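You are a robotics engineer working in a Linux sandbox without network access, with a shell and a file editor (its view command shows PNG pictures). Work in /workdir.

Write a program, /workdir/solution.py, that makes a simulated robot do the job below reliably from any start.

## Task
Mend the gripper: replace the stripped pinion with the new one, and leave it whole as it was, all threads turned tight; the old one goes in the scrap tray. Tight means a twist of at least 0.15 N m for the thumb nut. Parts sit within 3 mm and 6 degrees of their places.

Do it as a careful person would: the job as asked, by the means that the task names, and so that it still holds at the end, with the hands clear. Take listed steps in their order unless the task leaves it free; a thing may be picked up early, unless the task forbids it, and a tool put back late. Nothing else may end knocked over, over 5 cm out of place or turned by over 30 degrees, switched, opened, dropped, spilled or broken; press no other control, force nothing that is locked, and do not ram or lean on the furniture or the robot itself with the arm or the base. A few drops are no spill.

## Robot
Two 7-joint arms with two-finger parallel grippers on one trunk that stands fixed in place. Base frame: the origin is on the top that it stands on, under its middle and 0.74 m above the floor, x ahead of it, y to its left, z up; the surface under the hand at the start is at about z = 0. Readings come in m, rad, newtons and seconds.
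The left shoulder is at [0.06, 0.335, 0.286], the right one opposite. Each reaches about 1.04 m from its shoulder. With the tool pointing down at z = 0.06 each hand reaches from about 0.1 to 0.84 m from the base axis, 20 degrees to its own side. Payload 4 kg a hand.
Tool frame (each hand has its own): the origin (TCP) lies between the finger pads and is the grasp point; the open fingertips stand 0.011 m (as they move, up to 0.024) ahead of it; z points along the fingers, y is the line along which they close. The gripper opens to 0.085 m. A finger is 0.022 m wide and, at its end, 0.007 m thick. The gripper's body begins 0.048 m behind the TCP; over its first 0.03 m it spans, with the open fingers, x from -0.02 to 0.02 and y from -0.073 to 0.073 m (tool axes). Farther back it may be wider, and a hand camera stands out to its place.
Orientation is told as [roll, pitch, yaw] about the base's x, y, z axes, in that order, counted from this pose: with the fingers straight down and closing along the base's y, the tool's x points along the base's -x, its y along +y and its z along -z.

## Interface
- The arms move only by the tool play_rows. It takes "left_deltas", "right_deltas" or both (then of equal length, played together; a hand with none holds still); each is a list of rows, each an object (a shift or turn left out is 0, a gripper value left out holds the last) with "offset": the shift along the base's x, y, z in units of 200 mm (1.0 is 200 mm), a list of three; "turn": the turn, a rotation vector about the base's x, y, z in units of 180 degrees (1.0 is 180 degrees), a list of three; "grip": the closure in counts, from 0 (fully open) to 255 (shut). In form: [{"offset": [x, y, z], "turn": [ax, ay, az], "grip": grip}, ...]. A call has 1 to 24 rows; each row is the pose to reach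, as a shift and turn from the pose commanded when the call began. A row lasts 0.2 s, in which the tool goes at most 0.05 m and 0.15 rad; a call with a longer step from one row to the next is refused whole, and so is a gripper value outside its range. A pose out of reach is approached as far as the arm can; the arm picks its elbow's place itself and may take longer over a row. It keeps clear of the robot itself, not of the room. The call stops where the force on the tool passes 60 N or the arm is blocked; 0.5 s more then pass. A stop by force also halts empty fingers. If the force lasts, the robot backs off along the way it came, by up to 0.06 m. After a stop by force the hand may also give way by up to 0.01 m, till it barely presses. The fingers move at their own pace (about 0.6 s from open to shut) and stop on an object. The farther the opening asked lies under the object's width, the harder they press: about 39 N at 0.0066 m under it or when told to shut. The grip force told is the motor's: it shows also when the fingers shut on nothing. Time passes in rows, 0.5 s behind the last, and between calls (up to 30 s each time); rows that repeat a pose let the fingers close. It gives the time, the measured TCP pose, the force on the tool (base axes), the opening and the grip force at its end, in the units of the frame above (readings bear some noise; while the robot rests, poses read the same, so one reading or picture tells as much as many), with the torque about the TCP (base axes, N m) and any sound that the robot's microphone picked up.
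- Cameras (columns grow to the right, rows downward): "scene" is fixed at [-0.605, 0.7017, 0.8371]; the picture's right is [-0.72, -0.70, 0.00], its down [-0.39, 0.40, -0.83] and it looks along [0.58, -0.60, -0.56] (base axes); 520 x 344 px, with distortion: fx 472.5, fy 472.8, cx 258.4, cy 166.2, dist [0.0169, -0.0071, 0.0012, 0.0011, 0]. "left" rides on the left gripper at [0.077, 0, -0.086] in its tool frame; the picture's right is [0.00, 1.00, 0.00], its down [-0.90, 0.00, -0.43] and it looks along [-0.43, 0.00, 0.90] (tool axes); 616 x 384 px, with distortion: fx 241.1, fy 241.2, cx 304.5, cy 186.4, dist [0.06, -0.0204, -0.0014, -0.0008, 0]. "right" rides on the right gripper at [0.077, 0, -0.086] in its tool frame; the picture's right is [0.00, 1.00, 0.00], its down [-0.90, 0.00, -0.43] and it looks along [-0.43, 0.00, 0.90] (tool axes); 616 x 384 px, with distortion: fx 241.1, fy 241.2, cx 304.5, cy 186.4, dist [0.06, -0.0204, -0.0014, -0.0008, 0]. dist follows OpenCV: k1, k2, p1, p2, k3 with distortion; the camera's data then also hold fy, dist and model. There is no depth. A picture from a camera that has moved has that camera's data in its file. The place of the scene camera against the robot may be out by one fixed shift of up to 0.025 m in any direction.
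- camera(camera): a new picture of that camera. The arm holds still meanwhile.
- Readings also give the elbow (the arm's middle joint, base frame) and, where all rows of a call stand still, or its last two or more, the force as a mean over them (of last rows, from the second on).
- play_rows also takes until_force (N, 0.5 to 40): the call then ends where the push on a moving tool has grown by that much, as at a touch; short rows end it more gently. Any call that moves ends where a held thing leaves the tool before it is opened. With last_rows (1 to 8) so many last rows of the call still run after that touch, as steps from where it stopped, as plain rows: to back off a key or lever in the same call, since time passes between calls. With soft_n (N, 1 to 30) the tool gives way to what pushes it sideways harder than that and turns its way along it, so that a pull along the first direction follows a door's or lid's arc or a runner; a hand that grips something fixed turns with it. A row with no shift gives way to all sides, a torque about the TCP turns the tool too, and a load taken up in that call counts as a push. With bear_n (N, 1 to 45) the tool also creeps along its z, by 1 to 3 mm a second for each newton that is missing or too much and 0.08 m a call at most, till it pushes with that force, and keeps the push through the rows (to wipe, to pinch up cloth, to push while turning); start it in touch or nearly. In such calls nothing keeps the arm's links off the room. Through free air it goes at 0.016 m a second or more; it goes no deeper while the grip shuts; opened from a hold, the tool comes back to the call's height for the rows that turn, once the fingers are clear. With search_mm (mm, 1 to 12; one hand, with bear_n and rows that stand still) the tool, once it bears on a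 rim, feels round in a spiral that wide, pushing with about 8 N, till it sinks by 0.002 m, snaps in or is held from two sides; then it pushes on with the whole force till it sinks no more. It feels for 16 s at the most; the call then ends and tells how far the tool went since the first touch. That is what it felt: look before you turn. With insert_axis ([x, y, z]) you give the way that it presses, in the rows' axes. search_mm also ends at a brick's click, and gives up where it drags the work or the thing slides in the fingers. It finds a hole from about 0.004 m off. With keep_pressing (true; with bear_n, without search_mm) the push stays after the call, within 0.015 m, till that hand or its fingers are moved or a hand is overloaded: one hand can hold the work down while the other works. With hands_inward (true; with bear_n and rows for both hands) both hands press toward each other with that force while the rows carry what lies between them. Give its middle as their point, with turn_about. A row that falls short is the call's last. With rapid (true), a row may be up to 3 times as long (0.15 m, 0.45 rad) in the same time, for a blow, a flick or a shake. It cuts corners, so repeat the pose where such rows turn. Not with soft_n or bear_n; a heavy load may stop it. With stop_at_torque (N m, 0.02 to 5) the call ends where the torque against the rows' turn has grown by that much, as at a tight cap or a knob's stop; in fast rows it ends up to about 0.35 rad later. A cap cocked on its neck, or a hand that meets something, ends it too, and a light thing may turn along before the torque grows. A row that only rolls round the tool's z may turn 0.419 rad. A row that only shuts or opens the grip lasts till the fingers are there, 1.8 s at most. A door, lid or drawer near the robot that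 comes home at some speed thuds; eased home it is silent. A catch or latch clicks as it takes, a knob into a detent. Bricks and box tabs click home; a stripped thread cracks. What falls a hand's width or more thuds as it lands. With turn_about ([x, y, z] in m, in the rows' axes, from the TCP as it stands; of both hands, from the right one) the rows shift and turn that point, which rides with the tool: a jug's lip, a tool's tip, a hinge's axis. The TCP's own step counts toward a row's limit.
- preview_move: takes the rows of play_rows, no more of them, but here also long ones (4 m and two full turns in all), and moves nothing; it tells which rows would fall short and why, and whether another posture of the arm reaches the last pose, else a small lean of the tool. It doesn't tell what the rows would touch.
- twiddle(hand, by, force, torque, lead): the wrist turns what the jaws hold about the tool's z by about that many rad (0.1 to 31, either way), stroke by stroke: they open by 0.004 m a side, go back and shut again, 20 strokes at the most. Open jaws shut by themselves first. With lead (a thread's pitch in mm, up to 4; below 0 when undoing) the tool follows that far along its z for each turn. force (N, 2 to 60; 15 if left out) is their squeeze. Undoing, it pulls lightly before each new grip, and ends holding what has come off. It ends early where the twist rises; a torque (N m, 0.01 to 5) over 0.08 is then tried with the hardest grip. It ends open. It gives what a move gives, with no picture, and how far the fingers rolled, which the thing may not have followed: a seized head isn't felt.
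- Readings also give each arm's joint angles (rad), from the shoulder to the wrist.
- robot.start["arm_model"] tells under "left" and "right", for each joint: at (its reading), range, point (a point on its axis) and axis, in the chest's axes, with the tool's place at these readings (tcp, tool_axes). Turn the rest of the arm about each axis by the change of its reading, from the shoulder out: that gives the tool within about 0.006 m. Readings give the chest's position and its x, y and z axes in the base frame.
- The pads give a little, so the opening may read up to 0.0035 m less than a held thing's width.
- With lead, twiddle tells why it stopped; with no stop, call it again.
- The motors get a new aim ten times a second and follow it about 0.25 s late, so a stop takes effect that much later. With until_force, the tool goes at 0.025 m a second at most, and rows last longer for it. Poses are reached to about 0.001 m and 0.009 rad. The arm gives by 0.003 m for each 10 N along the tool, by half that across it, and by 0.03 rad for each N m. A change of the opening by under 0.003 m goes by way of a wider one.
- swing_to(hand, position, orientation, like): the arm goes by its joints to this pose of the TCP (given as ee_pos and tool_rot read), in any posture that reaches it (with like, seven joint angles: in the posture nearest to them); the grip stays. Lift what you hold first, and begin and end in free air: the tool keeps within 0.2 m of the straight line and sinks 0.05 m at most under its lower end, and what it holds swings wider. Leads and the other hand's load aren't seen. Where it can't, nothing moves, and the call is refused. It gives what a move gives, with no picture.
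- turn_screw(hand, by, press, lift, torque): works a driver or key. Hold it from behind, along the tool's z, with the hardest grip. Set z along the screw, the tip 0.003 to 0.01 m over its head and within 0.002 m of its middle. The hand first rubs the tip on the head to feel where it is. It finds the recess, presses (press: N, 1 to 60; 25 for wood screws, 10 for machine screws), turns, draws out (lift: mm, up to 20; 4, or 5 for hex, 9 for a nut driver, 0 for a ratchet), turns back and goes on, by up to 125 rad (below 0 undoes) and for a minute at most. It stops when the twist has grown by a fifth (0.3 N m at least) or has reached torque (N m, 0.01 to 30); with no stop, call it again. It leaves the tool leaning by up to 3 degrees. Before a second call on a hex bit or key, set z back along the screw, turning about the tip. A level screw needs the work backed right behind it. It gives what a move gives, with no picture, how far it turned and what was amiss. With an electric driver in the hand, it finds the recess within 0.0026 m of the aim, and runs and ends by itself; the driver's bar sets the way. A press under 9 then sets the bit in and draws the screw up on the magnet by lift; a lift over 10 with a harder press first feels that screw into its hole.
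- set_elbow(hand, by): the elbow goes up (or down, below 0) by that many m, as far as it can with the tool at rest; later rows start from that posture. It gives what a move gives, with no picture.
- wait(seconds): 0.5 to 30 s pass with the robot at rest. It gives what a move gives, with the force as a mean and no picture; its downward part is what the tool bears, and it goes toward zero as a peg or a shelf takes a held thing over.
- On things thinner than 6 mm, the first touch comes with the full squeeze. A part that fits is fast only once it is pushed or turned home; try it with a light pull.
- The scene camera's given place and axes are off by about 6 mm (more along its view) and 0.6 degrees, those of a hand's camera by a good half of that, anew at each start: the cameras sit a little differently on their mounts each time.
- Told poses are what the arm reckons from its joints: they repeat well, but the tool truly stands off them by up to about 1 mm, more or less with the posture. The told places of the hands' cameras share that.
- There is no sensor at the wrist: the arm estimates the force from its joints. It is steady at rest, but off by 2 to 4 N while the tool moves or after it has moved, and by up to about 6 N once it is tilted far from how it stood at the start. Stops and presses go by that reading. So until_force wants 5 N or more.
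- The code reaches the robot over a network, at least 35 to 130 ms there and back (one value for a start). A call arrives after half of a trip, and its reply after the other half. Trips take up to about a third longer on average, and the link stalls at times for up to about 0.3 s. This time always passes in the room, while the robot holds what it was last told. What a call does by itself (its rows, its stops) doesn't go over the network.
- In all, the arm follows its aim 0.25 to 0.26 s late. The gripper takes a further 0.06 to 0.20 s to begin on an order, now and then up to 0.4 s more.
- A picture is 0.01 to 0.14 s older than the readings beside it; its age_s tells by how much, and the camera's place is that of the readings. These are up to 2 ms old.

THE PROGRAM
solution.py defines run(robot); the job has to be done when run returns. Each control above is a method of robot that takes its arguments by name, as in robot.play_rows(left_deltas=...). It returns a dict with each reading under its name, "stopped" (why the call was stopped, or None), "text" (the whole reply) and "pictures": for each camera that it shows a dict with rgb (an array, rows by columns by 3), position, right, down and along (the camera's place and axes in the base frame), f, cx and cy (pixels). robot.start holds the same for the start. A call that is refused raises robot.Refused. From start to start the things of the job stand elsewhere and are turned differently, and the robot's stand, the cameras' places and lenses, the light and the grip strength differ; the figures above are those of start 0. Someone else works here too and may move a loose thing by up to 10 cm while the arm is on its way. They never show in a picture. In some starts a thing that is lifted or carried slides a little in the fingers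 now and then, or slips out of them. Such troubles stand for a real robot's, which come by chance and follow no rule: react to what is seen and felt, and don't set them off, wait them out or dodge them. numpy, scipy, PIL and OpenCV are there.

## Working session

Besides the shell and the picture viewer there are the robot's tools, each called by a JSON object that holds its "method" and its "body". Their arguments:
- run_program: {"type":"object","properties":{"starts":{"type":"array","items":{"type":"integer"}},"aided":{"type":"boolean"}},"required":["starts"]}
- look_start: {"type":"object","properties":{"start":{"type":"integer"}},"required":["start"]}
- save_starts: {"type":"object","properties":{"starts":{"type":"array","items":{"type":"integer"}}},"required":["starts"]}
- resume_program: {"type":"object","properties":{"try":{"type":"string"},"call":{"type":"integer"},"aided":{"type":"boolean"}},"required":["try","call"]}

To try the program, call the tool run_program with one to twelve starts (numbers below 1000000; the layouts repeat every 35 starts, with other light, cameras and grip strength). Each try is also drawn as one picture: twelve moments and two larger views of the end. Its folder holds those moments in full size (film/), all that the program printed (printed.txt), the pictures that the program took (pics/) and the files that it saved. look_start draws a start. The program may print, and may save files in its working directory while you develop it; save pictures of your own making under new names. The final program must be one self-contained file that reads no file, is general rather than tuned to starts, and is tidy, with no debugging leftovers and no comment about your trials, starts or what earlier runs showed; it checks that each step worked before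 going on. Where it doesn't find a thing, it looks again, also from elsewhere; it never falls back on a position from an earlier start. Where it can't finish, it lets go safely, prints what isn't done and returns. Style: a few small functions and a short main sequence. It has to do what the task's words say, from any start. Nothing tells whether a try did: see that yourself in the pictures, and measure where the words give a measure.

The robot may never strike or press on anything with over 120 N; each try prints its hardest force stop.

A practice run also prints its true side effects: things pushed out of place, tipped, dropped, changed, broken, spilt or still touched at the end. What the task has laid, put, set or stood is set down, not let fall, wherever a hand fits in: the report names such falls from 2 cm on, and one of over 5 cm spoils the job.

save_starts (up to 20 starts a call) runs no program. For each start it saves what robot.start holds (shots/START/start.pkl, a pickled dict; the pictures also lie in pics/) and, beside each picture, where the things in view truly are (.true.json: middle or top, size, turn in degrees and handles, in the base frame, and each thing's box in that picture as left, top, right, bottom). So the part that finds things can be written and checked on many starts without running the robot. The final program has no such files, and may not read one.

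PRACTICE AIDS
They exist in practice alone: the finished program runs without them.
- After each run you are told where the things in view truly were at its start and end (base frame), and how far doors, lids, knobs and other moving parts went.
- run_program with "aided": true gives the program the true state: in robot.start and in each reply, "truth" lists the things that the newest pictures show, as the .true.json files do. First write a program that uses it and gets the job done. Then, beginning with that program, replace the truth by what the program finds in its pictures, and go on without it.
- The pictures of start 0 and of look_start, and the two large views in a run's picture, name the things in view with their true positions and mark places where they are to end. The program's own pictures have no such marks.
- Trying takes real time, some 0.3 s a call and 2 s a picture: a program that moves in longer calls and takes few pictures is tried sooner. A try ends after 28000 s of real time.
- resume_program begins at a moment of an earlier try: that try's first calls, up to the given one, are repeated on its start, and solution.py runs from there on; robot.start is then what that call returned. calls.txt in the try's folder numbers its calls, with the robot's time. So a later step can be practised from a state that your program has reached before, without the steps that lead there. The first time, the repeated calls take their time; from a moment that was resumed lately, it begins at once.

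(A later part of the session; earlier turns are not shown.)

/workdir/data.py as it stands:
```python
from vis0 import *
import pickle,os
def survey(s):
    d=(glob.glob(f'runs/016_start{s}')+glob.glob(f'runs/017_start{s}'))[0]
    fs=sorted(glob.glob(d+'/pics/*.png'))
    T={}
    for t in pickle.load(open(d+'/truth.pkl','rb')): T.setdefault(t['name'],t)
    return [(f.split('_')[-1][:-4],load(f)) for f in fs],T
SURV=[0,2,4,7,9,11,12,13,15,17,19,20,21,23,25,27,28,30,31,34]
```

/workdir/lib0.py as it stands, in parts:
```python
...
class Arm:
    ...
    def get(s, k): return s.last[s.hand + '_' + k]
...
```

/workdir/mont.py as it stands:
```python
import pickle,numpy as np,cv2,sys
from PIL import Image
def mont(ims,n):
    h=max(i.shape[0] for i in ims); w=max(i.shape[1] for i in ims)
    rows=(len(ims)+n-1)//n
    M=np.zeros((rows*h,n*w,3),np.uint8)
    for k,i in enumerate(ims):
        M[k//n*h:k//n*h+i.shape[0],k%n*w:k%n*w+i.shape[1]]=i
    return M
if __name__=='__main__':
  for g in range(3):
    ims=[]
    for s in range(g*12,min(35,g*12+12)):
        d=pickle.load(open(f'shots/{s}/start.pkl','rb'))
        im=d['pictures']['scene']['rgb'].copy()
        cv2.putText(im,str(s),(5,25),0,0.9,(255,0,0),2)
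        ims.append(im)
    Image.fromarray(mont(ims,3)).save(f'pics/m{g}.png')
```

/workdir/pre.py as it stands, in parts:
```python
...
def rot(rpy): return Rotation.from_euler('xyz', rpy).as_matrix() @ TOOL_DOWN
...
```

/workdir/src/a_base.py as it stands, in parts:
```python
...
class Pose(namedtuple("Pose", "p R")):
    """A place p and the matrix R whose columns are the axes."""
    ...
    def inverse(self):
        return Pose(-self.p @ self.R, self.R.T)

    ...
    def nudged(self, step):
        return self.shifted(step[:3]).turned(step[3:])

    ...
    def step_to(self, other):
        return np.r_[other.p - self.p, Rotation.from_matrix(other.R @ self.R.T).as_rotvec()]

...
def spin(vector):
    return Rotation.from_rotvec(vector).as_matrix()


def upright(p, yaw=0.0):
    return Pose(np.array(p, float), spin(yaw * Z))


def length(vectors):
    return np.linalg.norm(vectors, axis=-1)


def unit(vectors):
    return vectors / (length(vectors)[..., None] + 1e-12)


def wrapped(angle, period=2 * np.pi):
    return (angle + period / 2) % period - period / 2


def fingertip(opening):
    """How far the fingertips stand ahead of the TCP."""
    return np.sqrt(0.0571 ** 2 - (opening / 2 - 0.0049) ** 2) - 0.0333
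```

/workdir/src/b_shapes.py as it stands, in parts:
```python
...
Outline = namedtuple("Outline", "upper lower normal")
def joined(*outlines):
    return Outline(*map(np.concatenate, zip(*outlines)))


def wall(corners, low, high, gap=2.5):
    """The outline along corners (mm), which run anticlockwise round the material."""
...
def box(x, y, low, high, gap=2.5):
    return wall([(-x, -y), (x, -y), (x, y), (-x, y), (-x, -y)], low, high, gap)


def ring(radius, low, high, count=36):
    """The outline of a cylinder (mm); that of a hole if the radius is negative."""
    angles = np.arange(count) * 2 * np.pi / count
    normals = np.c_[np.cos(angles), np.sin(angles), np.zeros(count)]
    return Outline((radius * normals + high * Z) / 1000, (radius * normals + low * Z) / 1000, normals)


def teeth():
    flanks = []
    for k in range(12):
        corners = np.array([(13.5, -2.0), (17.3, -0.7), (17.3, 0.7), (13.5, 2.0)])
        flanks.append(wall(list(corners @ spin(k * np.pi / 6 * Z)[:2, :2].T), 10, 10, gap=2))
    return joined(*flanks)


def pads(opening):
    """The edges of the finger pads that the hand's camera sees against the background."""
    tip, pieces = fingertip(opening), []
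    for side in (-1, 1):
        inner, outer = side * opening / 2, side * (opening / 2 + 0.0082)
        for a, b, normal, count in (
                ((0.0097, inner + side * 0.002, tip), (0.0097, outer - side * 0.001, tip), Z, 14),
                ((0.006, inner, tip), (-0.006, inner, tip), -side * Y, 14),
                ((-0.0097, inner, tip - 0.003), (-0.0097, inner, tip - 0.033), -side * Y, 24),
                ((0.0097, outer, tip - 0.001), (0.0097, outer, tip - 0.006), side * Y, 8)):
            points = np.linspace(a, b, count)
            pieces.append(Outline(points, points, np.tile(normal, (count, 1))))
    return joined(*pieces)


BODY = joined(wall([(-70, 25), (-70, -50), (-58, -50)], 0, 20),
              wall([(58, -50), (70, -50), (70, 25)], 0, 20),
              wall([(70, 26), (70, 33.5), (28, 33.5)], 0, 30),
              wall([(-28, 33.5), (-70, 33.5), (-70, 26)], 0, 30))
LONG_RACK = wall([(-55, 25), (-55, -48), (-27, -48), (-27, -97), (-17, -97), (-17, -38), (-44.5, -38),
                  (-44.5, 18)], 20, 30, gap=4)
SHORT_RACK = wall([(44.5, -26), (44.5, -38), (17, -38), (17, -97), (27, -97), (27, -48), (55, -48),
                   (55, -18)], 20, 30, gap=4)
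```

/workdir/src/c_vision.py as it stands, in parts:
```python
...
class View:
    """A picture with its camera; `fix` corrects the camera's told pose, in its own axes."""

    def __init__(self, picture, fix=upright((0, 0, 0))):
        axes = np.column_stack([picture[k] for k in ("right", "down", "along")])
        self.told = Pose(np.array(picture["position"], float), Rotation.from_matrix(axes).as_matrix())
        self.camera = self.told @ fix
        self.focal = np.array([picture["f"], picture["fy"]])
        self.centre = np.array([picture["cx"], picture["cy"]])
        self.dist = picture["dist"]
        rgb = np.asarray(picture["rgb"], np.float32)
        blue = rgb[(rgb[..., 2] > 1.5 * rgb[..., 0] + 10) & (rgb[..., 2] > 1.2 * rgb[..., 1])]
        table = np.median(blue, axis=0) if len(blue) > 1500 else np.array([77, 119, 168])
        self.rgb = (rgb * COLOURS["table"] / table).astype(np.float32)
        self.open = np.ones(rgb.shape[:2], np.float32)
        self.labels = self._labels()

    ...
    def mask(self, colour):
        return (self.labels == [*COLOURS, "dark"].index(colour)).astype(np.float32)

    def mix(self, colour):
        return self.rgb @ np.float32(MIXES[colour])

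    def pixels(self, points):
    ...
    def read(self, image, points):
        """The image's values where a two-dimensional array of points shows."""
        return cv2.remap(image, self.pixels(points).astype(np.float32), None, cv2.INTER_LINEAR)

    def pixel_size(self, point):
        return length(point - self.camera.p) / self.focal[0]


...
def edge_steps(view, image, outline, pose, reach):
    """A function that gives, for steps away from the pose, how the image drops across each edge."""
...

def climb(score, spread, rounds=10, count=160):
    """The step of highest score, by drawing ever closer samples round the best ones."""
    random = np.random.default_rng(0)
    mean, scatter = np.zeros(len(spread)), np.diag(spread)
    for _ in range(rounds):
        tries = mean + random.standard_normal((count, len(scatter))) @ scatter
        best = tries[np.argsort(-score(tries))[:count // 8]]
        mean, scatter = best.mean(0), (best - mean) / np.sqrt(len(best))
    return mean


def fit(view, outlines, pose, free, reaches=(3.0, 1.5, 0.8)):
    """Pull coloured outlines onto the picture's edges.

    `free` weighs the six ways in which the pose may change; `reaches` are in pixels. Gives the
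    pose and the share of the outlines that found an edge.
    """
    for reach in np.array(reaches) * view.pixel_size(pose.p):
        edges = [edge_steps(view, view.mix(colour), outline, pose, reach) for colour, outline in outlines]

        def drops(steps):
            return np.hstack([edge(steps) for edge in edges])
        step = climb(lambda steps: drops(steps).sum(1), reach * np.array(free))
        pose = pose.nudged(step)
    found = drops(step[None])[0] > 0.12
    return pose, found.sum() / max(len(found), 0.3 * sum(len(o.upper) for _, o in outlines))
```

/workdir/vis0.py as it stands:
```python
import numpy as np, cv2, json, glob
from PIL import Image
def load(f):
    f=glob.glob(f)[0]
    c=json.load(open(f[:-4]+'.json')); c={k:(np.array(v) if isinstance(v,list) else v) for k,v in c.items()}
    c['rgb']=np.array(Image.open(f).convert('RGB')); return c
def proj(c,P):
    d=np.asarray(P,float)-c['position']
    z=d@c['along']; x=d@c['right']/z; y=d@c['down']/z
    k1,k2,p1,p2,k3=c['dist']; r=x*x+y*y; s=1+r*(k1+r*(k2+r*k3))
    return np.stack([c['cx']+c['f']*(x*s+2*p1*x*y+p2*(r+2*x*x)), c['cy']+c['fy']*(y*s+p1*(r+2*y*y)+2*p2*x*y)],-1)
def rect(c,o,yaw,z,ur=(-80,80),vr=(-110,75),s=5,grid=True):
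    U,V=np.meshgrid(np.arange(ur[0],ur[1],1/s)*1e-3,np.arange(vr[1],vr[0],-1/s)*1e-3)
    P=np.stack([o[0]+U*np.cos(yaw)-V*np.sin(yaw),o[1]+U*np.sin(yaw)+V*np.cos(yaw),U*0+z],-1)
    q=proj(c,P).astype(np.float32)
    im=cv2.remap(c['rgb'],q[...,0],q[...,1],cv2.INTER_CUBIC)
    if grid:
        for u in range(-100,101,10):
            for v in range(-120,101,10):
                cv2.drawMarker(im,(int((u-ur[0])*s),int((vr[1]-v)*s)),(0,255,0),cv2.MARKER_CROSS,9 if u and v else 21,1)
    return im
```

```bash
cd /workdir && python3 - <<'E'
s=open('src/b_shapes.py').read()
a=s.index('def pads'); 
s=s[:a]+'''def pads(opening):
    """The edges of the finger pads that the hand's camera sees against the background."""
    tip, near, far, pieces = fingertip(opening) + 0.0006, 0.0087, -0.0107, []
    for side in (-1, 1):
        inner, outer = side * opening / 2, side * (opening / 2 + 0.0082)
        for a, b, normal, count in (
                ((near, inner + side * 0.0025, tip), (near, outer - side * 0.001, tip), Z, 14),
                ((near - 0.004, inner, tip), (far + 0.004, inner, tip), -side * Y, 14),
                ((far, inner, tip - 0.004), (far, inner, tip - 0.033), -side * Y, 24),
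                ((near, outer, tip - 0.001), (near, outer, tip - 0.006), side * Y, 8)):
            points = np.linspace(a, b, count)
            pieces.append(Outline(points, points, np.tile(normal, (count, 1))))
    return joined(*pieces)


# The gripper's frame lies on the table under the axle; its racks slide along x and point to -y.
BODY = joined(wall([(-69.9, 25), (-69.9, -49.85), (-58, -49.85)], 0, 20),
              wall([(58, -49.85), (69.9, -49.85), (69.9, 25)], 0, 20),
              wall([(69.9, 26), (69.9, 33.95), (28, 33.95)], 0, 31.3),
              wall([(-28, 33.95), (-69.9, 33.95), (-69.9, 26)], 0, 31.3))
LONG_RACK = wall([(-55, 25), (-55, -48), (-27, -48), (-27, -97), (-17, -97), (-17, -38), (-44.5, -38),
                  (-44.5, 18)], 20, 30, gap=4)
SHORT_RACK = wall([(44.5, -26), (44.5, -38), (17, -38), (17, -97), (27, -97), (27, -48), (55, -48),
                   (55, -18)], 20, 30, gap=4)

# A thing shows as a patch of `colour` of radius `patch` about its point `heart`, lies within
# `radius`, looks the same after a turn by `period`, and has a rough and a fine set of outlines.
Thing = namedtuple("Thing", "name colour heart patch radius period rough fine")
GRIPPER = Thing("gripper", "red", (0, -0.035, 0.03), 0.06, 0.1, 2 * np.pi,
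                [("red", joined(LONG_RACK, SHORT_RACK)), ("pale", BODY)], [("pale", BODY)])
TRAY = Thing("scrap tray", "yellow", (0, 0, 0.015), 0.045, 0.085, np.pi,
             [("yellow", box(64, 49, 0, 30, gap=6))], [("yellow", box(64, 49, 0, 30, gap=6))])
COVER = Thing("cover", "teal", (0, 0, 0.009), 0.022, 0.05, np.pi,
              [("teal", box(43, 23, 0, 9))], [("teal", box(43, 23, 0, 9, gap=1.5))])
NUT = Thing("thumb nut", "dark", (0, 0, 0.008), 0.011, 0.017, 0.0,
            [("dark", ring(12, 0, 14))], [("dark", ring(11.9, 0, 14, 60))])
NEW_PINION = Thing("new pinion", "pale", (0, 0, 0.012), 0.014, 0.022, np.pi / 6,
                   [("pale", ring(15, 2, 14))], [("pale", teeth()), ("pale", ring(-2.9, 24, 24))])
OLD_PINION = NEW_PINION._replace(name="old pinion", colour="tan", rough=[("tan", ring(15, 2, 14))],
                                 fine=[("tan", teeth()), ("tan", ring(-2.9, 24, 24))])


'''
open('src/b_shapes.py','w').write(s)
s=open('src/c_vision.py').read()
a=s.index('def climb')
s=s[:a]+'''def climb(score, spread, first=160, count=160, rounds=9):
    """The step of highest score, by drawing ever closer samples round the best ones."""
    random = np.random.default_rng(0)
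    tries = random.uniform(-1, 1, (first, len(spread))) * spread
    mean = tries[np.argmax(score(tries))]
    scatter = np.diag(spread) * (20 / first) ** (1 / np.count_nonzero(spread))
    for _ in range(rounds):
        tries = mean + random.standard_normal((count, len(scatter))) @ scatter
        best = tries[np.argsort(-score(tries))[:count // 8]]
        mean, scatter = best.mean(0), (best - mean) / np.sqrt(len(best))
    return mean


def fit(view, outlines, pose, spread, reaches=(2.5, 1.4, 0.8)):
    """Pull coloured outlines onto the picture's edges.

    `spread` bounds the shifts and turns to try, and `reaches` are in pixels. Gives the pose and
    the share of the outlines that found an edge.
    """
    spread, first = np.array(spread, float), 2500
    lever = np.mean(length(joined(*[outline for _, outline in outlines]).upper[:, :2]))
    for reach in np.array(reaches) * view.pixel_size(pose.p):
        edges = [edge_steps(view, view.mix(colour), outline, pose, reach) for colour, outline in outlines]

        def drops(steps):
            return np.tanh(np.hstack([edge(steps) for edge in edges]) * reach / reach_unit)
        reach_unit = view.pixel_size(pose.p)
        step = climb(lambda steps: drops(steps).sum(1), spread, first)
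        pose = pose.nudged(step)
        spread, first = np.minimum(spread, reach / np.repeat([1, lever], 3)), 160
    found = drops(step[None])[0] > 0.08
    return pose, found.sum() / max(len(found), 0.3 * sum(len(o.upper) for _, o in outlines))


def on_table(shift, turn):
    """The spread of poses of a thing that stands on the table."""
    return (shift, shift, 0, 0, 0, turn)


CELL = 0.004
GROUND = np.dstack([*np.meshgrid(np.arange(-0.5, 0.9, CELL), np.arange(-0.9, 0.9, CELL)), np.zeros((450, 350))])


def from_above(view, colour, height=0.0):
    """Where a level plane shows the colour, cell by cell."""
    return view.read(view.mask(colour) * view.open, GROUND + height * Z)


def average(image, inner, outer):
    """The mean of a map over a ring round each cell."""
    span = np.arange(-int(outer / CELL), int(outer / CELL) + 1) * CELL
    away = np.hypot(*np.meshgrid(span, span))
    kernel = ((away >= inner) & (away <= outer)).astype(np.float32)
    return cv2.filter2D(image, -1, kernel / kernel.sum())


def patches(view, thing, allowed, most=3):
    """The places that look most like the thing, with their strength."""
    colour, table = (from_above(view, c, thing.heart[2]) for c in (thing.colour, "table"))
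    rim = thing.radius + 0.003, thing.radius + 0.015
    heat = (average(colour, 0, thing.patch) - average(colour, *rim)) * (0.2 + average(table, *rim)) * allowed
    for _ in range(most):
        place, strength = GROUND.reshape(-1, 3)[heat.argmax()], heat.max()
        if strength < 0.08:
            return
        yield place, strength
        heat[length(GROUND - place) < thing.radius] = 0


def sightings(views, thing, allowed):
    """Poses at which the pictures show the thing, the most convincing first."""
    found = []
    for view in views:
        for place, strength in patches(view, thing, allowed):
            turns = np.arange(0, thing.period, 0.8) if thing.period > 1 else [0.0]
            starts = [upright(place, yaw) @ upright((0, -thing.heart[1], 0)) for yaw in turns]
            spread = on_table(0.4 * thing.patch, 0.45 * (thing.period > 1))
            reach = max(1.5, 0.003 / view.pixel_size(place))
            pose, share = max((fit(view, thing.rough, start, spread, (reach,)) for start in starts),
                              key=lambda result: result[1])
            if share > 0.6:
                found.append((share * strength / (view.pixel_size(place) + view.doubt), pose))
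    support = [sum(w for w, other in found if length(other.p - pose.p) < 0.035) + weight for weight, pose in found]
    return [found[k][1] for k in np.argsort(support)[::-1]]


'''
s=s.replace("np.tanh(np.hstack([edge(steps) for edge in edges]) * reach / reach_unit)","np.hstack([edge(steps) for edge in edges])").replace("        reach_unit = view.pixel_size(pose.p)\n","").replace("found = drops(step[None])[0] > 0.08","found = drops(step[None])[0] > 0.12")
s=s.replace('''    def __init__(self, picture, fix=upright((0, 0, 0))):
        axes = np.column_stack([picture[k] for k in ("right", "down", "along")])
        self.told = Pose(np.array(picture["position"], float), Rotation.from_matrix(axes).as_matrix())
        self.camera = self.told @ fix
''','''    def __init__(self, picture, doubt=0.0):
        axes = np.column_stack([picture[k] for k in ("right", "down", "along")])
        self.told = Pose(np.array(picture["position"], float), Rotation.from_matrix(axes).as_matrix())
        self.camera, self.doubt = self.told, doubt
''').replace('"""A picture with its camera; `fix` corrects the camera\'s told pose, in its own axes."""','"""A picture with its camera, whose pose may be in `doubt` by so many metres."""')
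open('src/c_vision.py','w').write(s)
E
cat >> pre.py <<'E'
from data import survey,SURV
NOM=Pose(np.array([.0768,0,-.0862]),np.column_stack([Y,unit(np.array([-.9025,0,-.4307])),unit(np.array([-.4307,0,.9025]))]))
def calibrated(s):
    L,T=survey(s); V=[]
    for h in ('left','right'):
        vs=[View(p) for n,p in L if n==h]
        m=View([p for n,p in L if n==h][0]); m.rgb=np.mean([v.rgb for v in vs],0); m.camera=NOM
        P,q=fit(m,[('dark',pads(.0852))],upright((0,0,0)),(.009,.009,.012,0,0,0),(3,1.5))
        P,q=fit(m,[('dark',pads(.0852))],P,(.001,.001,.001,0,0,.015),(1.4,.8))
        for v in vs:
            v.camera=v.told@NOM.inverse()@P.inverse()@NOM
            v.open[(np.arange(384)[:,None]>225)&(np.abs(np.arange(616)-305)>45)]=0; v.open[355:]=0
        V+=vs
    return V+[View(p,.01) for n,p in L if n=='scene'],T
def tpose(t): return upright([*(t.get('centre') or t.get('top'))[:2],0],np.radians(t['yaw']))
E
cat > t.py <<'E'
from pre import *
for s in SURV:
    t=time.time(); V,T=calibrated(s); out=[]
    for th,n in ((GRIPPER,'window cover'),(TRAY,'scrap tray'),(NEW_PINION,'new pinion')):
        S=sightings(V,th,1.0); tp=tpose(T[n])
        out.append(f"{th.name[:4]} {len(S)}/{sum(length(x.p-tp.p)<.04 for x in S)} "+(f"{(S[0].p-tp.p)[:2]*1000} {np.degrees(wrapped(S[0].yaw-tp.yaw,th.period)):.1f}" if S else ''))
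    print(s,*out,round(time.time()-t,1),sep=' | ')
E
python3 t.py
```

```text
0 | grip 6/6 [-2.29  1.48] 0.3 | scra 7/7 [-4.33  1.35] -0.1 | new  16/4 [-0.33  2.55] -12.0 | 8.0
2 | grip 3/3 [0.24 0.19] -0.3 | scra 8/8 [-0.31  0.09] 0.1 | new  16/5 [-2.11  0.86] 9.0 | 6.5
4 | grip 6/6 [1.46 0.79] 0.4 | scra 6/6 [0.76 2.93] 0.2 | new  20/6 [2.73 0.34] -10.0 | 7.7
7 | grip 6/6 [ 1.1  -0.67] 0.5 | scra 9/9 [0.76 0.15] 0.5 | new  15/3 [0.16 0.79] 3.0 | 7.1
9 | grip 6/6 [1.   4.41] -0.5 | scra 8/8 [ 1.17 -1.7 ] 0.5 | new  18/2 [298.88 247.75] 2.0 | 7.3
11 | grip 7/7 [-0.42  2.03] -0.3 | scra 8/7 [-0.99  3.98] 0.1 | new  18/6 [1.38 2.67] -3.0 | 8.9
12 | grip 4/4 [-1.2   0.12] 0.4 | scra 5/5 [ 1.86 -2.16] -0.6 | new  14/1 [ 258.72 -155.36] -7.0 | 7.3
13 | grip 6/6 [ 4.34 -1.28] 0.2 | scra 10/10 [ 3.24 -0.44] -0.4 | new  17/5 [0.04 2.72] -7.0 | 7.7
15 | grip 6/6 [-0.25  0.9 ] 0.7 | scra 6/6 [0.42 0.62] -0.2 | new  18/6 [ 0.75 -1.02] -1.0 | 10.1
17 | grip 5/5 [-2.61  3.54] 0.4 | scra 8/8 [-1.2   0.72] 0.3 | new  15/5 [ 2.97 -0.23] 14.0 | 7.0
19 | grip 6/6 [-5.98 -1.8 ] -0.1 | scra 8/8 [-2.74 -2.49] 0.3 | new  22/5 [-4.47 -1.47] 6.0 | 8.6
20 | grip 6/6 [-2.33 -0.3 ] -0.4 | scra 6/6 [-1.13  1.56] -0.0 | new  17/5 [-2.94 -0.2 ] 12.0 | 7.2
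21 | grip 6/6 [ 1.69 11.67] -0.8 | scra 8/8 [0.99 4.82] -1.2 | new  15/4 [-1.83 -0.47] -1.0 | 7.7
23 | grip 5/5 [-0.05  2.36] -0.7 | scra 6/6 [ 1.11 -0.73] -0.6 | new  19/6 [0.78 2.72] 9.0 | 6.9
25 | grip 6/6 [ 5.61 -0.01] -0.0 | scra 6/6 [-2.94 -1.81] -0.1 | new  20/5 [5.95 1.27] -0.0 | 8.0
27 | grip 6/6 [ 2.29 -1.67] 0.5 | scra 10/10 [2.82 0.75] 0.1 | new  16/6 [2.41 1.79] 3.0 | 8.1
28 | grip 6/6 [-0.1   6.69] -0.3 | scra 6/6 [-1.54  3.67] 0.0 | new  17/4 [-1.5   1.31] -6.0 | 7.8
30 | grip 6/6 [-2.8   4.76] -1.0 | scra 8/8 [0.62 2.79] -0.4 | new  12/2 [-5.12  7.06] 5.0 | 8.1
31 | grip 6/6 [0.79 3.91] 0.4 | scra 8/8 [1.99 1.69] -0.1 | new  17/5 [4.6  4.15] -15.0 | 8.1
34 | grip 6/6 [ 0.12 -3.43] 0.4 | scra 8/8 [-0.06 -2.52] 0.3 | new  17/5 [-0.54 -0.51] -12.0 | 10.0
```

```bash
cd /workdir && cat > src/d_room.py <<'E'
# ------------------------------------------------------------------ the room

def column_gap(points, x, y, radius, top):
    out, up = length(points[..., :2] - (x, y)) - radius, points[..., 2] - top
    return np.hypot(np.maximum(out, 0), np.maximum(up, 0)) + np.minimum(np.maximum(out, up), 0)


def block_gap(points, low, high):
    out = np.maximum(low - points, points - high)
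    return length(np.maximum(out, 0)) + np.minimum(out.max(-1), 0)


def robot_gaps(points):
    """Distances to the robot's mast and to the bases of its arms."""
    mast = np.minimum.reduce([column_gap(points, 0, 0, 0.025, 1.2), column_gap(points, 0, 0, 0.047, 0.1),
                              block_gap(points, (-0.11, -0.035, 0.09), (0.07, 0.035, 0.135))])
    return [mast] + [column_gap(points, 0.06, y, 0.048, 0.335) for y in (-0.33, 0.33)]


def find_leaflet(views, free):
    """The leaflet's pose: a sheet with red drawings that leans back from a straight line on the table."""
    face = np.array([(x, -0.0965 + 0.51 * z, z) for x in np.linspace(-0.195, 0.195, 7) for z in (0.012, 0.1, 0.2)])
    before = np.array([(x, -0.11, 0) for x in np.linspace(-0.2, 0.2, 9)])
    beside = np.array([(x, y, 0) for x in (-0.225, 0.225) for y in (-0.09, -0.06, -0.03)])
    free = cv2.GaussianBlur(free.astype(np.float32), (0, 0), 2)
    maps = [(view, cv2.GaussianBlur(view.mask("table"), (0, 0), 2), view.mask("pale"),
             cv2.GaussianBlur(view.mask("red"), (0, 0), 12)) for view in views]

    def score(poses):
        turns = spin(poses[:, 2:] * Z).transpose(0, 2, 1)
        sheet, *ground = (poses[:, None] * (1, 1, 0) + points @ turns for points in (face, before, beside))
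        seen, table, pale, red = np.sum([[view.read(view.open * image, sheet).mean(1) for image in (1, *images)]
                                         for view, *images in maps], axis=0)
        front, sides = (cv2.remap(free, np.float32((g - GROUND[0, 0])[..., :2] / CELL), None,
                                  cv2.INTER_LINEAR).mean(1) for g in ground)
        return (pale - 3 * table) / (seen + 0.3) * np.minimum(red / (seen + 0.3) / 0.04, 1) * front * (0.3 + sides)

    slope = np.dstack(np.gradient(cv2.GaussianBlur(free, (0, 0), 4))[::-1])
    rim = np.abs(free - 0.5) < 0.1
    back = -unit(slope[rim])
    poses = np.c_[GROUND[rim][:, :2] + 0.0965 * back, np.arctan2(-back[:, 0], back[:, 1])]
    start = poses[score(poses).argmax()]
    best = start + climb(lambda steps: score(start + steps), np.array([0.03, 0.03, 0.15]))
    return upright([*best[:2], 0], best[2]) if score(best[None])[0] > 0.1 else None


class Room:
    """Where the table is free, what stands on it, and the wall behind it."""

    def __init__(self):
        self.free = np.zeros(GROUND.shape[:2], bool)
        self.leaflet = self.wall = None
        self.places = {}

    def learn(self, views):
        for view in views:
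            if not view.doubt:
                table = (from_above(view, "table") > 0.5).astype(np.uint8)
                self.free |= cv2.morphologyEx(table, cv2.MORPH_OPEN, np.ones((5, 5))) > 0
        self.leaflet = self.leaflet or find_leaflet(views, self.free)
        if self.leaflet:
            table = GROUND[cv2.erode(self.free.astype(np.uint8), np.ones((11, 11))) > 0]
            backs = [spin(turn * Z) @ self.leaflet.R[:, 1] for turn in np.arange(-0.45, 0.45, 0.02)]
            back = min(backs, key=lambda way: np.ptp(table @ way))
            self.wall = back, max((table @ back).max() + 0.05, self.leaflet.p @ back + 0.12)

    def gaps(self, points):
        """Distances to everything tall."""
        gaps = robot_gaps(points)
        if self.leaflet:
            local = self.leaflet.inverse().at(points)
            slope = (local - (0, -0.0965, 0)) @ (0, -0.891, 0.454)
            gaps.append(np.maximum(block_gap(local, (-0.22, -0.1, -1), (0.22, 0.1, 0.27)), slope - 0.005))
            gaps.append(self.wall[1] - points @ self.wall[0])
        return gaps

    def low_gaps(self, points):
        """Distances to the table, the gripper and the tray."""
        gaps = [points[..., 2]]
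        for name, low, high in ((GRIPPER.name, (-0.07, -0.097, -1), (0.07, 0.063, 0.045)),
                                (TRAY.name, (-0.065, -0.05, -1), (0.065, 0.05, 0.03))):
            if name in self.places:
                gaps.append(block_gap(self.places[name].inverse().at(points), low, high))
        return gaps

    def room_at(self, skip=None):
        """For each cell, how far it is to anything that stands on the table or to the table's edge."""
        room = cv2.distanceTransform(self.free.astype(np.uint8), cv2.DIST_L2, 5) * CELL
        room = np.minimum.reduce([room, *self.gaps(GROUND + 0.04 * Z), *self.low_gaps(GROUND)[1:]])
        for name, pose in self.places.items():
            if name not in (skip, GRIPPER.name, TRAY.name):
                room = np.minimum(room, length(GROUND - pose.p) - (0.05 if name == COVER.name else 0.02))
        return room


E
cat > src/e_kin.py <<'E'
# ------------------------------------------------------------------ the arms' postures

SIDES = {"left": 1.0, "right": -1.0}
SHOULDER, UPPER_ARM, FOREARM, HAND = np.array([0.06, 0.335, 0.286]), 0.4208, 0.3143, 0.3095
JOINT_LIMITS = np.array([3.05, 2.19, 3.05, 2.53, 3.05, 2.04, 3.05])
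SWIVELS = np.linspace(-1.35, 1.35, 19)
HALF_TURN = np.diag([-1.0, -1.0, 1.0])
# Balls (x, y, z, radius) in the tool's frame that cover the hand; the first is the fingers' end.
HAND_BALLS = np.array([(0, 0, 0.012, 0.026), (0, 0.042, -0.05, 0.028), (0, -0.042, -0.05, 0.028),
                       (0.077, 0, -0.095, 0.028), (0.055, 0, -0.165, 0.03), (-0.045, 0, -0.085, 0.025),
                       *[(0, 0, -z, 0.046) for z in (0.1, 0.15, 0.2, 0.255, 0.31)]])
RADII = np.r_[HAND_BALLS[:, 3], np.full(13, 0.046)]


def zyz_angles(turns, flip_beyond):
    first, last = np.arctan2(turns[:, 1, 2], turns[:, 0, 2]), np.arctan2(turns[:, 2, 1], -turns[:, 2, 0])
    angles = np.c_[first, np.arccos(np.clip(turns[:, 2, 2], -1, 1)), last]
    flip = np.any(np.abs(angles) > flip_beyond, axis=1, keepdims=True)
    return np.where(flip, wrapped(angles * (1, -1, 1) + (np.pi, 0, np.pi)), angles)


def postures(hand, tool):
    """Joint angles that reach the pose, one row for each swivel of the elbow; None if out of reach."""
    mirror = np.array([1, SIDES[hand], 1])
    axes = tool.R * np.outer(mirror, mirror)
    reach = tool.p * mirror - HAND * axes[:, 2] - SHOULDER
    span = length(reach)
    if not 0.15 < span < UPPER_ARM + FOREARM - 0.002:
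        return None
    ahead = reach / span
    out = unit(np.cross(Z, ahead))
    bend = np.outer(np.cos(SWIVELS), np.cross(ahead, out)) + np.outer(np.sin(SWIVELS), out)
    along = (UPPER_ARM ** 2 - FOREARM ** 2 + span ** 2) / (2 * span)
    elbow = along * ahead + np.sqrt(UPPER_ARM ** 2 - along ** 2) * bend
    upper, fore, hinge = unit(elbow), unit(reach - elbow), np.cross(bend, ahead)
    shoulder = zyz_angles(np.stack([np.cross(hinge, upper), hinge, upper], 2), (9, 9, np.pi / 2))
    wrist = zyz_angles(np.stack([np.cross(hinge, fore), hinge, fore], 1) @ axes @ HALF_TURN, (2.2, 9, 9))
    return np.c_[shoulder * (-1, 1, 1), np.arccos(np.sum(upper * fore, 1)), wrist]


def balls(hand, joints):
    """The middles of the balls that cover hand and arm, for each row of joint angles."""
    upper = Rotation.from_euler("ZYZ", joints[:, :3] * (-1, 1, 1)).as_matrix()
    fore = upper @ spin(joints[:, 3:4] * Y)
    tool = fore @ Rotation.from_euler("ZYZ", joints[:, 4:]).as_matrix() @ HALF_TURN
    upper, fore = UPPER_ARM * upper[:, None, :, 2], FOREARM * fore[:, None, :, 2]
    points = np.hstack([upper + fore + (HAND_BALLS[:, :3] + HAND * Z) @ tool.transpose(0, 2, 1),
                        upper + fore * np.linspace(0, 0.85, 7)[:, None], upper * np.linspace(0.4, 0.9, 6)[:, None]])
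    return (SHOULDER + points) * (1, SIDES[hand], 1)


def strains(room, hand, joints):
    """How near each posture is to obstacles and joint limits: each that is met adds one."""
    points = balls(hand, joints)
    gaps = [(gap - RADII).min(1) / 0.016 for gap in room.gaps(points)]
    gaps += [(gap - RADII)[:, 1:].min(1) / 0.008 for gap in room.low_gaps(points)]
    slack = np.c_[JOINT_LIMITS - np.abs(joints), joints[:, 3] - 0.1] / 0.11
    return np.exp(-np.maximum(np.c_[np.transpose(gaps), slack], -6)).sum(1)


def best_posture(room, hand, tool):
    """The least strain with which the hand reaches the pose, and the joint angles for it."""
    joints = postures(hand, tool)
    if joints is None:
        return 999.0, None
    cost = strains(room, hand, joints) + 0.1 * SWIVELS ** 2 + 0.025 * joints[:, 6] ** 2
    return cost.min(), joints[cost.argmin()]


def strain(room, hand, *tools):
    return max(best_posture(room, hand, tool)[0] for tool in tools)


def between(start, end, pace, turn_pace):
    """Poses in even steps from just after start to end."""
    step = start.step_to(end)
    count = int(np.ceil(max(length(step[:3]) / pace, length(step[3:]) / turn_pace, 1)))
    return [start.nudged(step * k / count) for k in range(1, count + 1)]


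def path_strain(room, hand, corners, limit=999.0):
    worst = 0.0
    for start, end in zip(corners, corners[1:]):
        for tool in between(start, end, 0.04, 0.35):
            worst = max(worst, strain(room, hand, tool))
            if worst > limit:
                return worst
    return worst


def pointing_down(p, yaw, tilt=0.0):
    """The tool's pose at p; a tilt raises the camera's side of the hand."""
    return Pose(np.array(p, float), spin(yaw * Z) @ spin(tilt * Y) @ TOOL_DOWN)


def heading(tool):
    return np.arctan2(-tool.R[0, 1], tool.R[1, 1])


def facing_out(hand, p):
    """The pose at p, pointing down, at which the wrist is in the middle of its range."""
    away = p - SHOULDER * (1, SIDES[hand], 1)
    return pointing_down(p, np.arctan2(away[1], away[0]) + np.pi)


E
cat > t.py <<'E'
from pre import *
ims=[]
for s in SURV:
    t=time.time(); V,T=calibrated(s); room=Room(); room.learn(V)
    tp=tpose(T['leaflet']); L=room.leaflet
    print(s,((L.p-tp.p)@tp.R*1000)[:2] if L else None, np.degrees(wrapped(L.yaw-tp.yaw)).round(1) if L else 0,room.wall,round(time.time()-t,1))
    im=np.dstack([room.free*255]*3).astype(np.uint8)
    g=room.gaps(GROUND); im[np.minimum.reduce(g)<0,0]=128
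    ims.append(cv2.resize(im.transpose(1,0,2)[::-1,::-1].copy(),None,fx=.8,fy=.8,interpolation=cv2.INTER_AREA))
    pickle.dump((room.free,L and tuple(L),room.wall),open(f'pics/room{s}.pkl','wb'))
Image.fromarray(mont(ims,5)).save('pics/a.png')
d=pickle.load(open('shots/0/start.pkl','rb'))
for h in SIDES:
    q=np.array([d[h+'_joint angles']]); print(balls(h,q)[0,[0,11]],d[h+'_ee_pos'],d[h+'_elbow'])
    J=postures(h,Pose(np.array(d[h+'_ee_pos']),rot(d[h+'_tool_rot']))); print(J[np.argmin(length(J-q))],q)
t=time.time()
for i in range(100): best_posture(room,'left',pointing_down((.3,.1,.1),3))
print((time.time()-t)/100)
E
python3 t.py
```

```text
0 [ 5.82 -1.01] -0.5 (array([1.  , 0.01, 0.  ]), np.float64(0.6173238899302859)) 1.2
2 [-0.77  4.77] 1.2 (array([ 0.72, -0.7 ,  0.  ]), np.float64(0.46343197975191475)) 1.1
4 [-3.32 -0.3 ] -0.7 (array([ 1.  , -0.01,  0.  ]), np.float64(0.6198961810725266)) 1.1
7 None 0 None 1.1
9 [ 2.53 -0.46] -0.1 (array([ 1., -0.,  0.]), np.float64(0.6182246730541244)) 1.1Traceback (most recent call last):
  File "/workdir/t.py", line 5, in <module>
    tp=tpose(T['leaflet']); L=room.leaflet
             ~^^^^^^^^^^^
KeyError: 'leaflet'
```

View /workdir/pics/a.png

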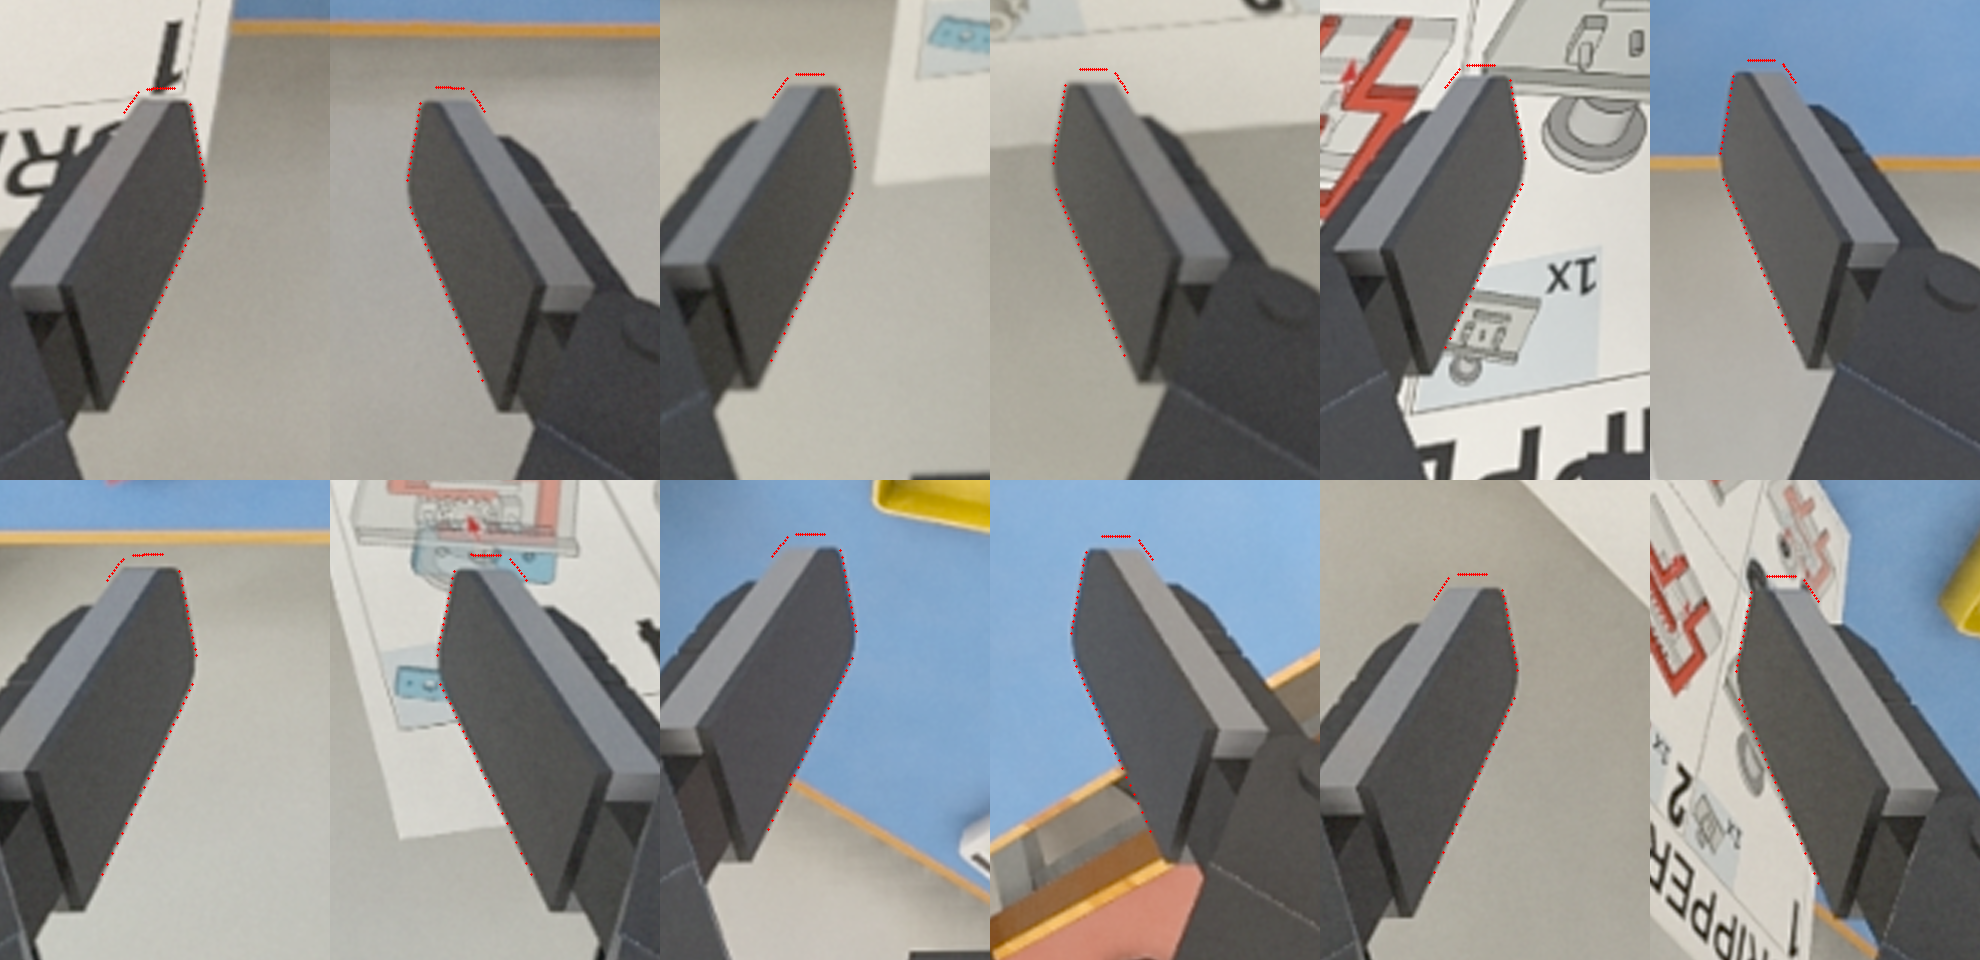

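```bash
cd /workdir && sed -i 's/    return upright(\[\*best\[:2\], 0\], best\[2\]) if score(best\[None\])\[0\] > 0.1 else None/    print(score(best[None]).round(2), end=" ")\n    return upright([*best[:2], 0], best[2]) if score(best[None])[0] > 0.0 else None/' src/d_room.py && sed -i "s/tp=tpose(T\['leaflet'\])/tp=tpose(T['leaflet']) if 'leaflet' in T else upright((0,0,0))/" t.py && python3 t.py
```

```text
[0.33] 0 [ 5.82 -1.01] -0.5 (array([1.  , 0.01, 0.  ]), np.float64(0.6173238899302859)) 1.2
[0.31] 2 [-0.77  4.77] 1.2 (array([ 0.72, -0.7 ,  0.  ]), np.float64(0.46343197975191475)) 1.1
[0.25] 4 [-3.32 -0.3 ] -0.7 (array([ 1.  , -0.01,  0.  ]), np.float64(0.6198961810725266)) 1.1
[0.08] 7 [-10.92  -2.91] 0.9 (array([-1., -0.,  0.]), np.float64(0.30690117723219557)) 1.1
[0.27] 9 [ 2.53 -0.46] -0.1 (array([ 1., -0.,  0.]), np.float64(0.6182246730541244)) 1.0
[0.15] 11 [-185.63  226.75] 84.0 (array([-1.  ,  0.01,  0.  ]), np.float64(0.3608348707867429)) 1.0
[0.12] 12 [  4.14 -37.25] 19.7 (array([-1., -0.,  0.]), np.float64(0.35392114872415037)) 1.1
[0.25] 13 [1.58 2.79] -0.3 (array([1.  , 0.01, 0.  ]), np.float64(0.5678218092098848)) 1.1
[0.24] 15 [-3.35 -1.81] 0.3 (array([1.  , 0.01, 0.  ]), np.float64(0.6217597102847612)) 1.1
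[0.06] 17 [-183.4   32.7] 89.6 (array([-1., -0.,  0.]), np.float64(0.366786616145847)) 1.0
[0.31] 19 [-3.83 -0.39] -0.2 (array([ 1., -0.,  0.]), np.float64(0.6143309953076821)) 1.0
[0.21] 20 [1.8  0.21] 179.9 (array([-1., -0.,  0.]), np.float64(0.1601180564370046)) 1.1
[0.14] 21 [-201.24   60.83] 86.5 (array([-1.  ,  0.01,  0.  ]), np.float64(0.3603315496478556)) 1.0
[0.05] 23 [131.51   5.08] 0.0 (array([-1.,  0.,  0.]), np.float64(0.25883309967338847)) 1.0
[0.18] 25 [4.55 2.55] -0.2 (array([ 0.71, -0.71,  0.  ]), np.float64(0.4627613096858956)) 1.0
[0.2] 27 [-199.63   65.89] 93.4 (array([-1.  , -0.01,  0.  ]), np.float64(0.3565889475871925)) 1.0
[0.1] 28 [-176.86   98.83] 93.9 (array([-1.,  0.,  0.]), np.float64(0.3137565229232679)) 1.0
[0.14] 30 [-274.92   52.83] 106.6 (array([-1., -0.,  0.]), np.float64(0.506144142537429)) 1.0
[0.12] 31 [-164.04   78.66] 89.8 (array([-1.  ,  0.01,  0.  ]), np.float64(0.3559218869370685)) 1.1
[0.2] 34 [-2.71  2.74] -0.1 (array([1., 0., 0.]), np.float64(0.6179862076111554)) 1.0
[[0.44 0.15 0.3 ]
 [0.19 0.32 0.69]] [0.4367, 0.1425, 0.3162] [0.19, 0.3258, 0.6859]
[ 0.17  0.3  -0.41  1.5   0.12  1.37  2.55] [[ 0.08  0.32 -0.53  1.49  0.16  1.38  2.52]]
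[[ 0.48 -0.28  0.32]
 [ 0.24 -0.47  0.64]] [0.4698, -0.2739, 0.3357] [0.225, -0.4721, 0.646]
[-0.7   0.55 -1.42  1.48  0.54  1.57  2.45] [[-0.66  0.56 -1.35  1.45  0.54  1.55  2.48]]
0.000611577033996582
```

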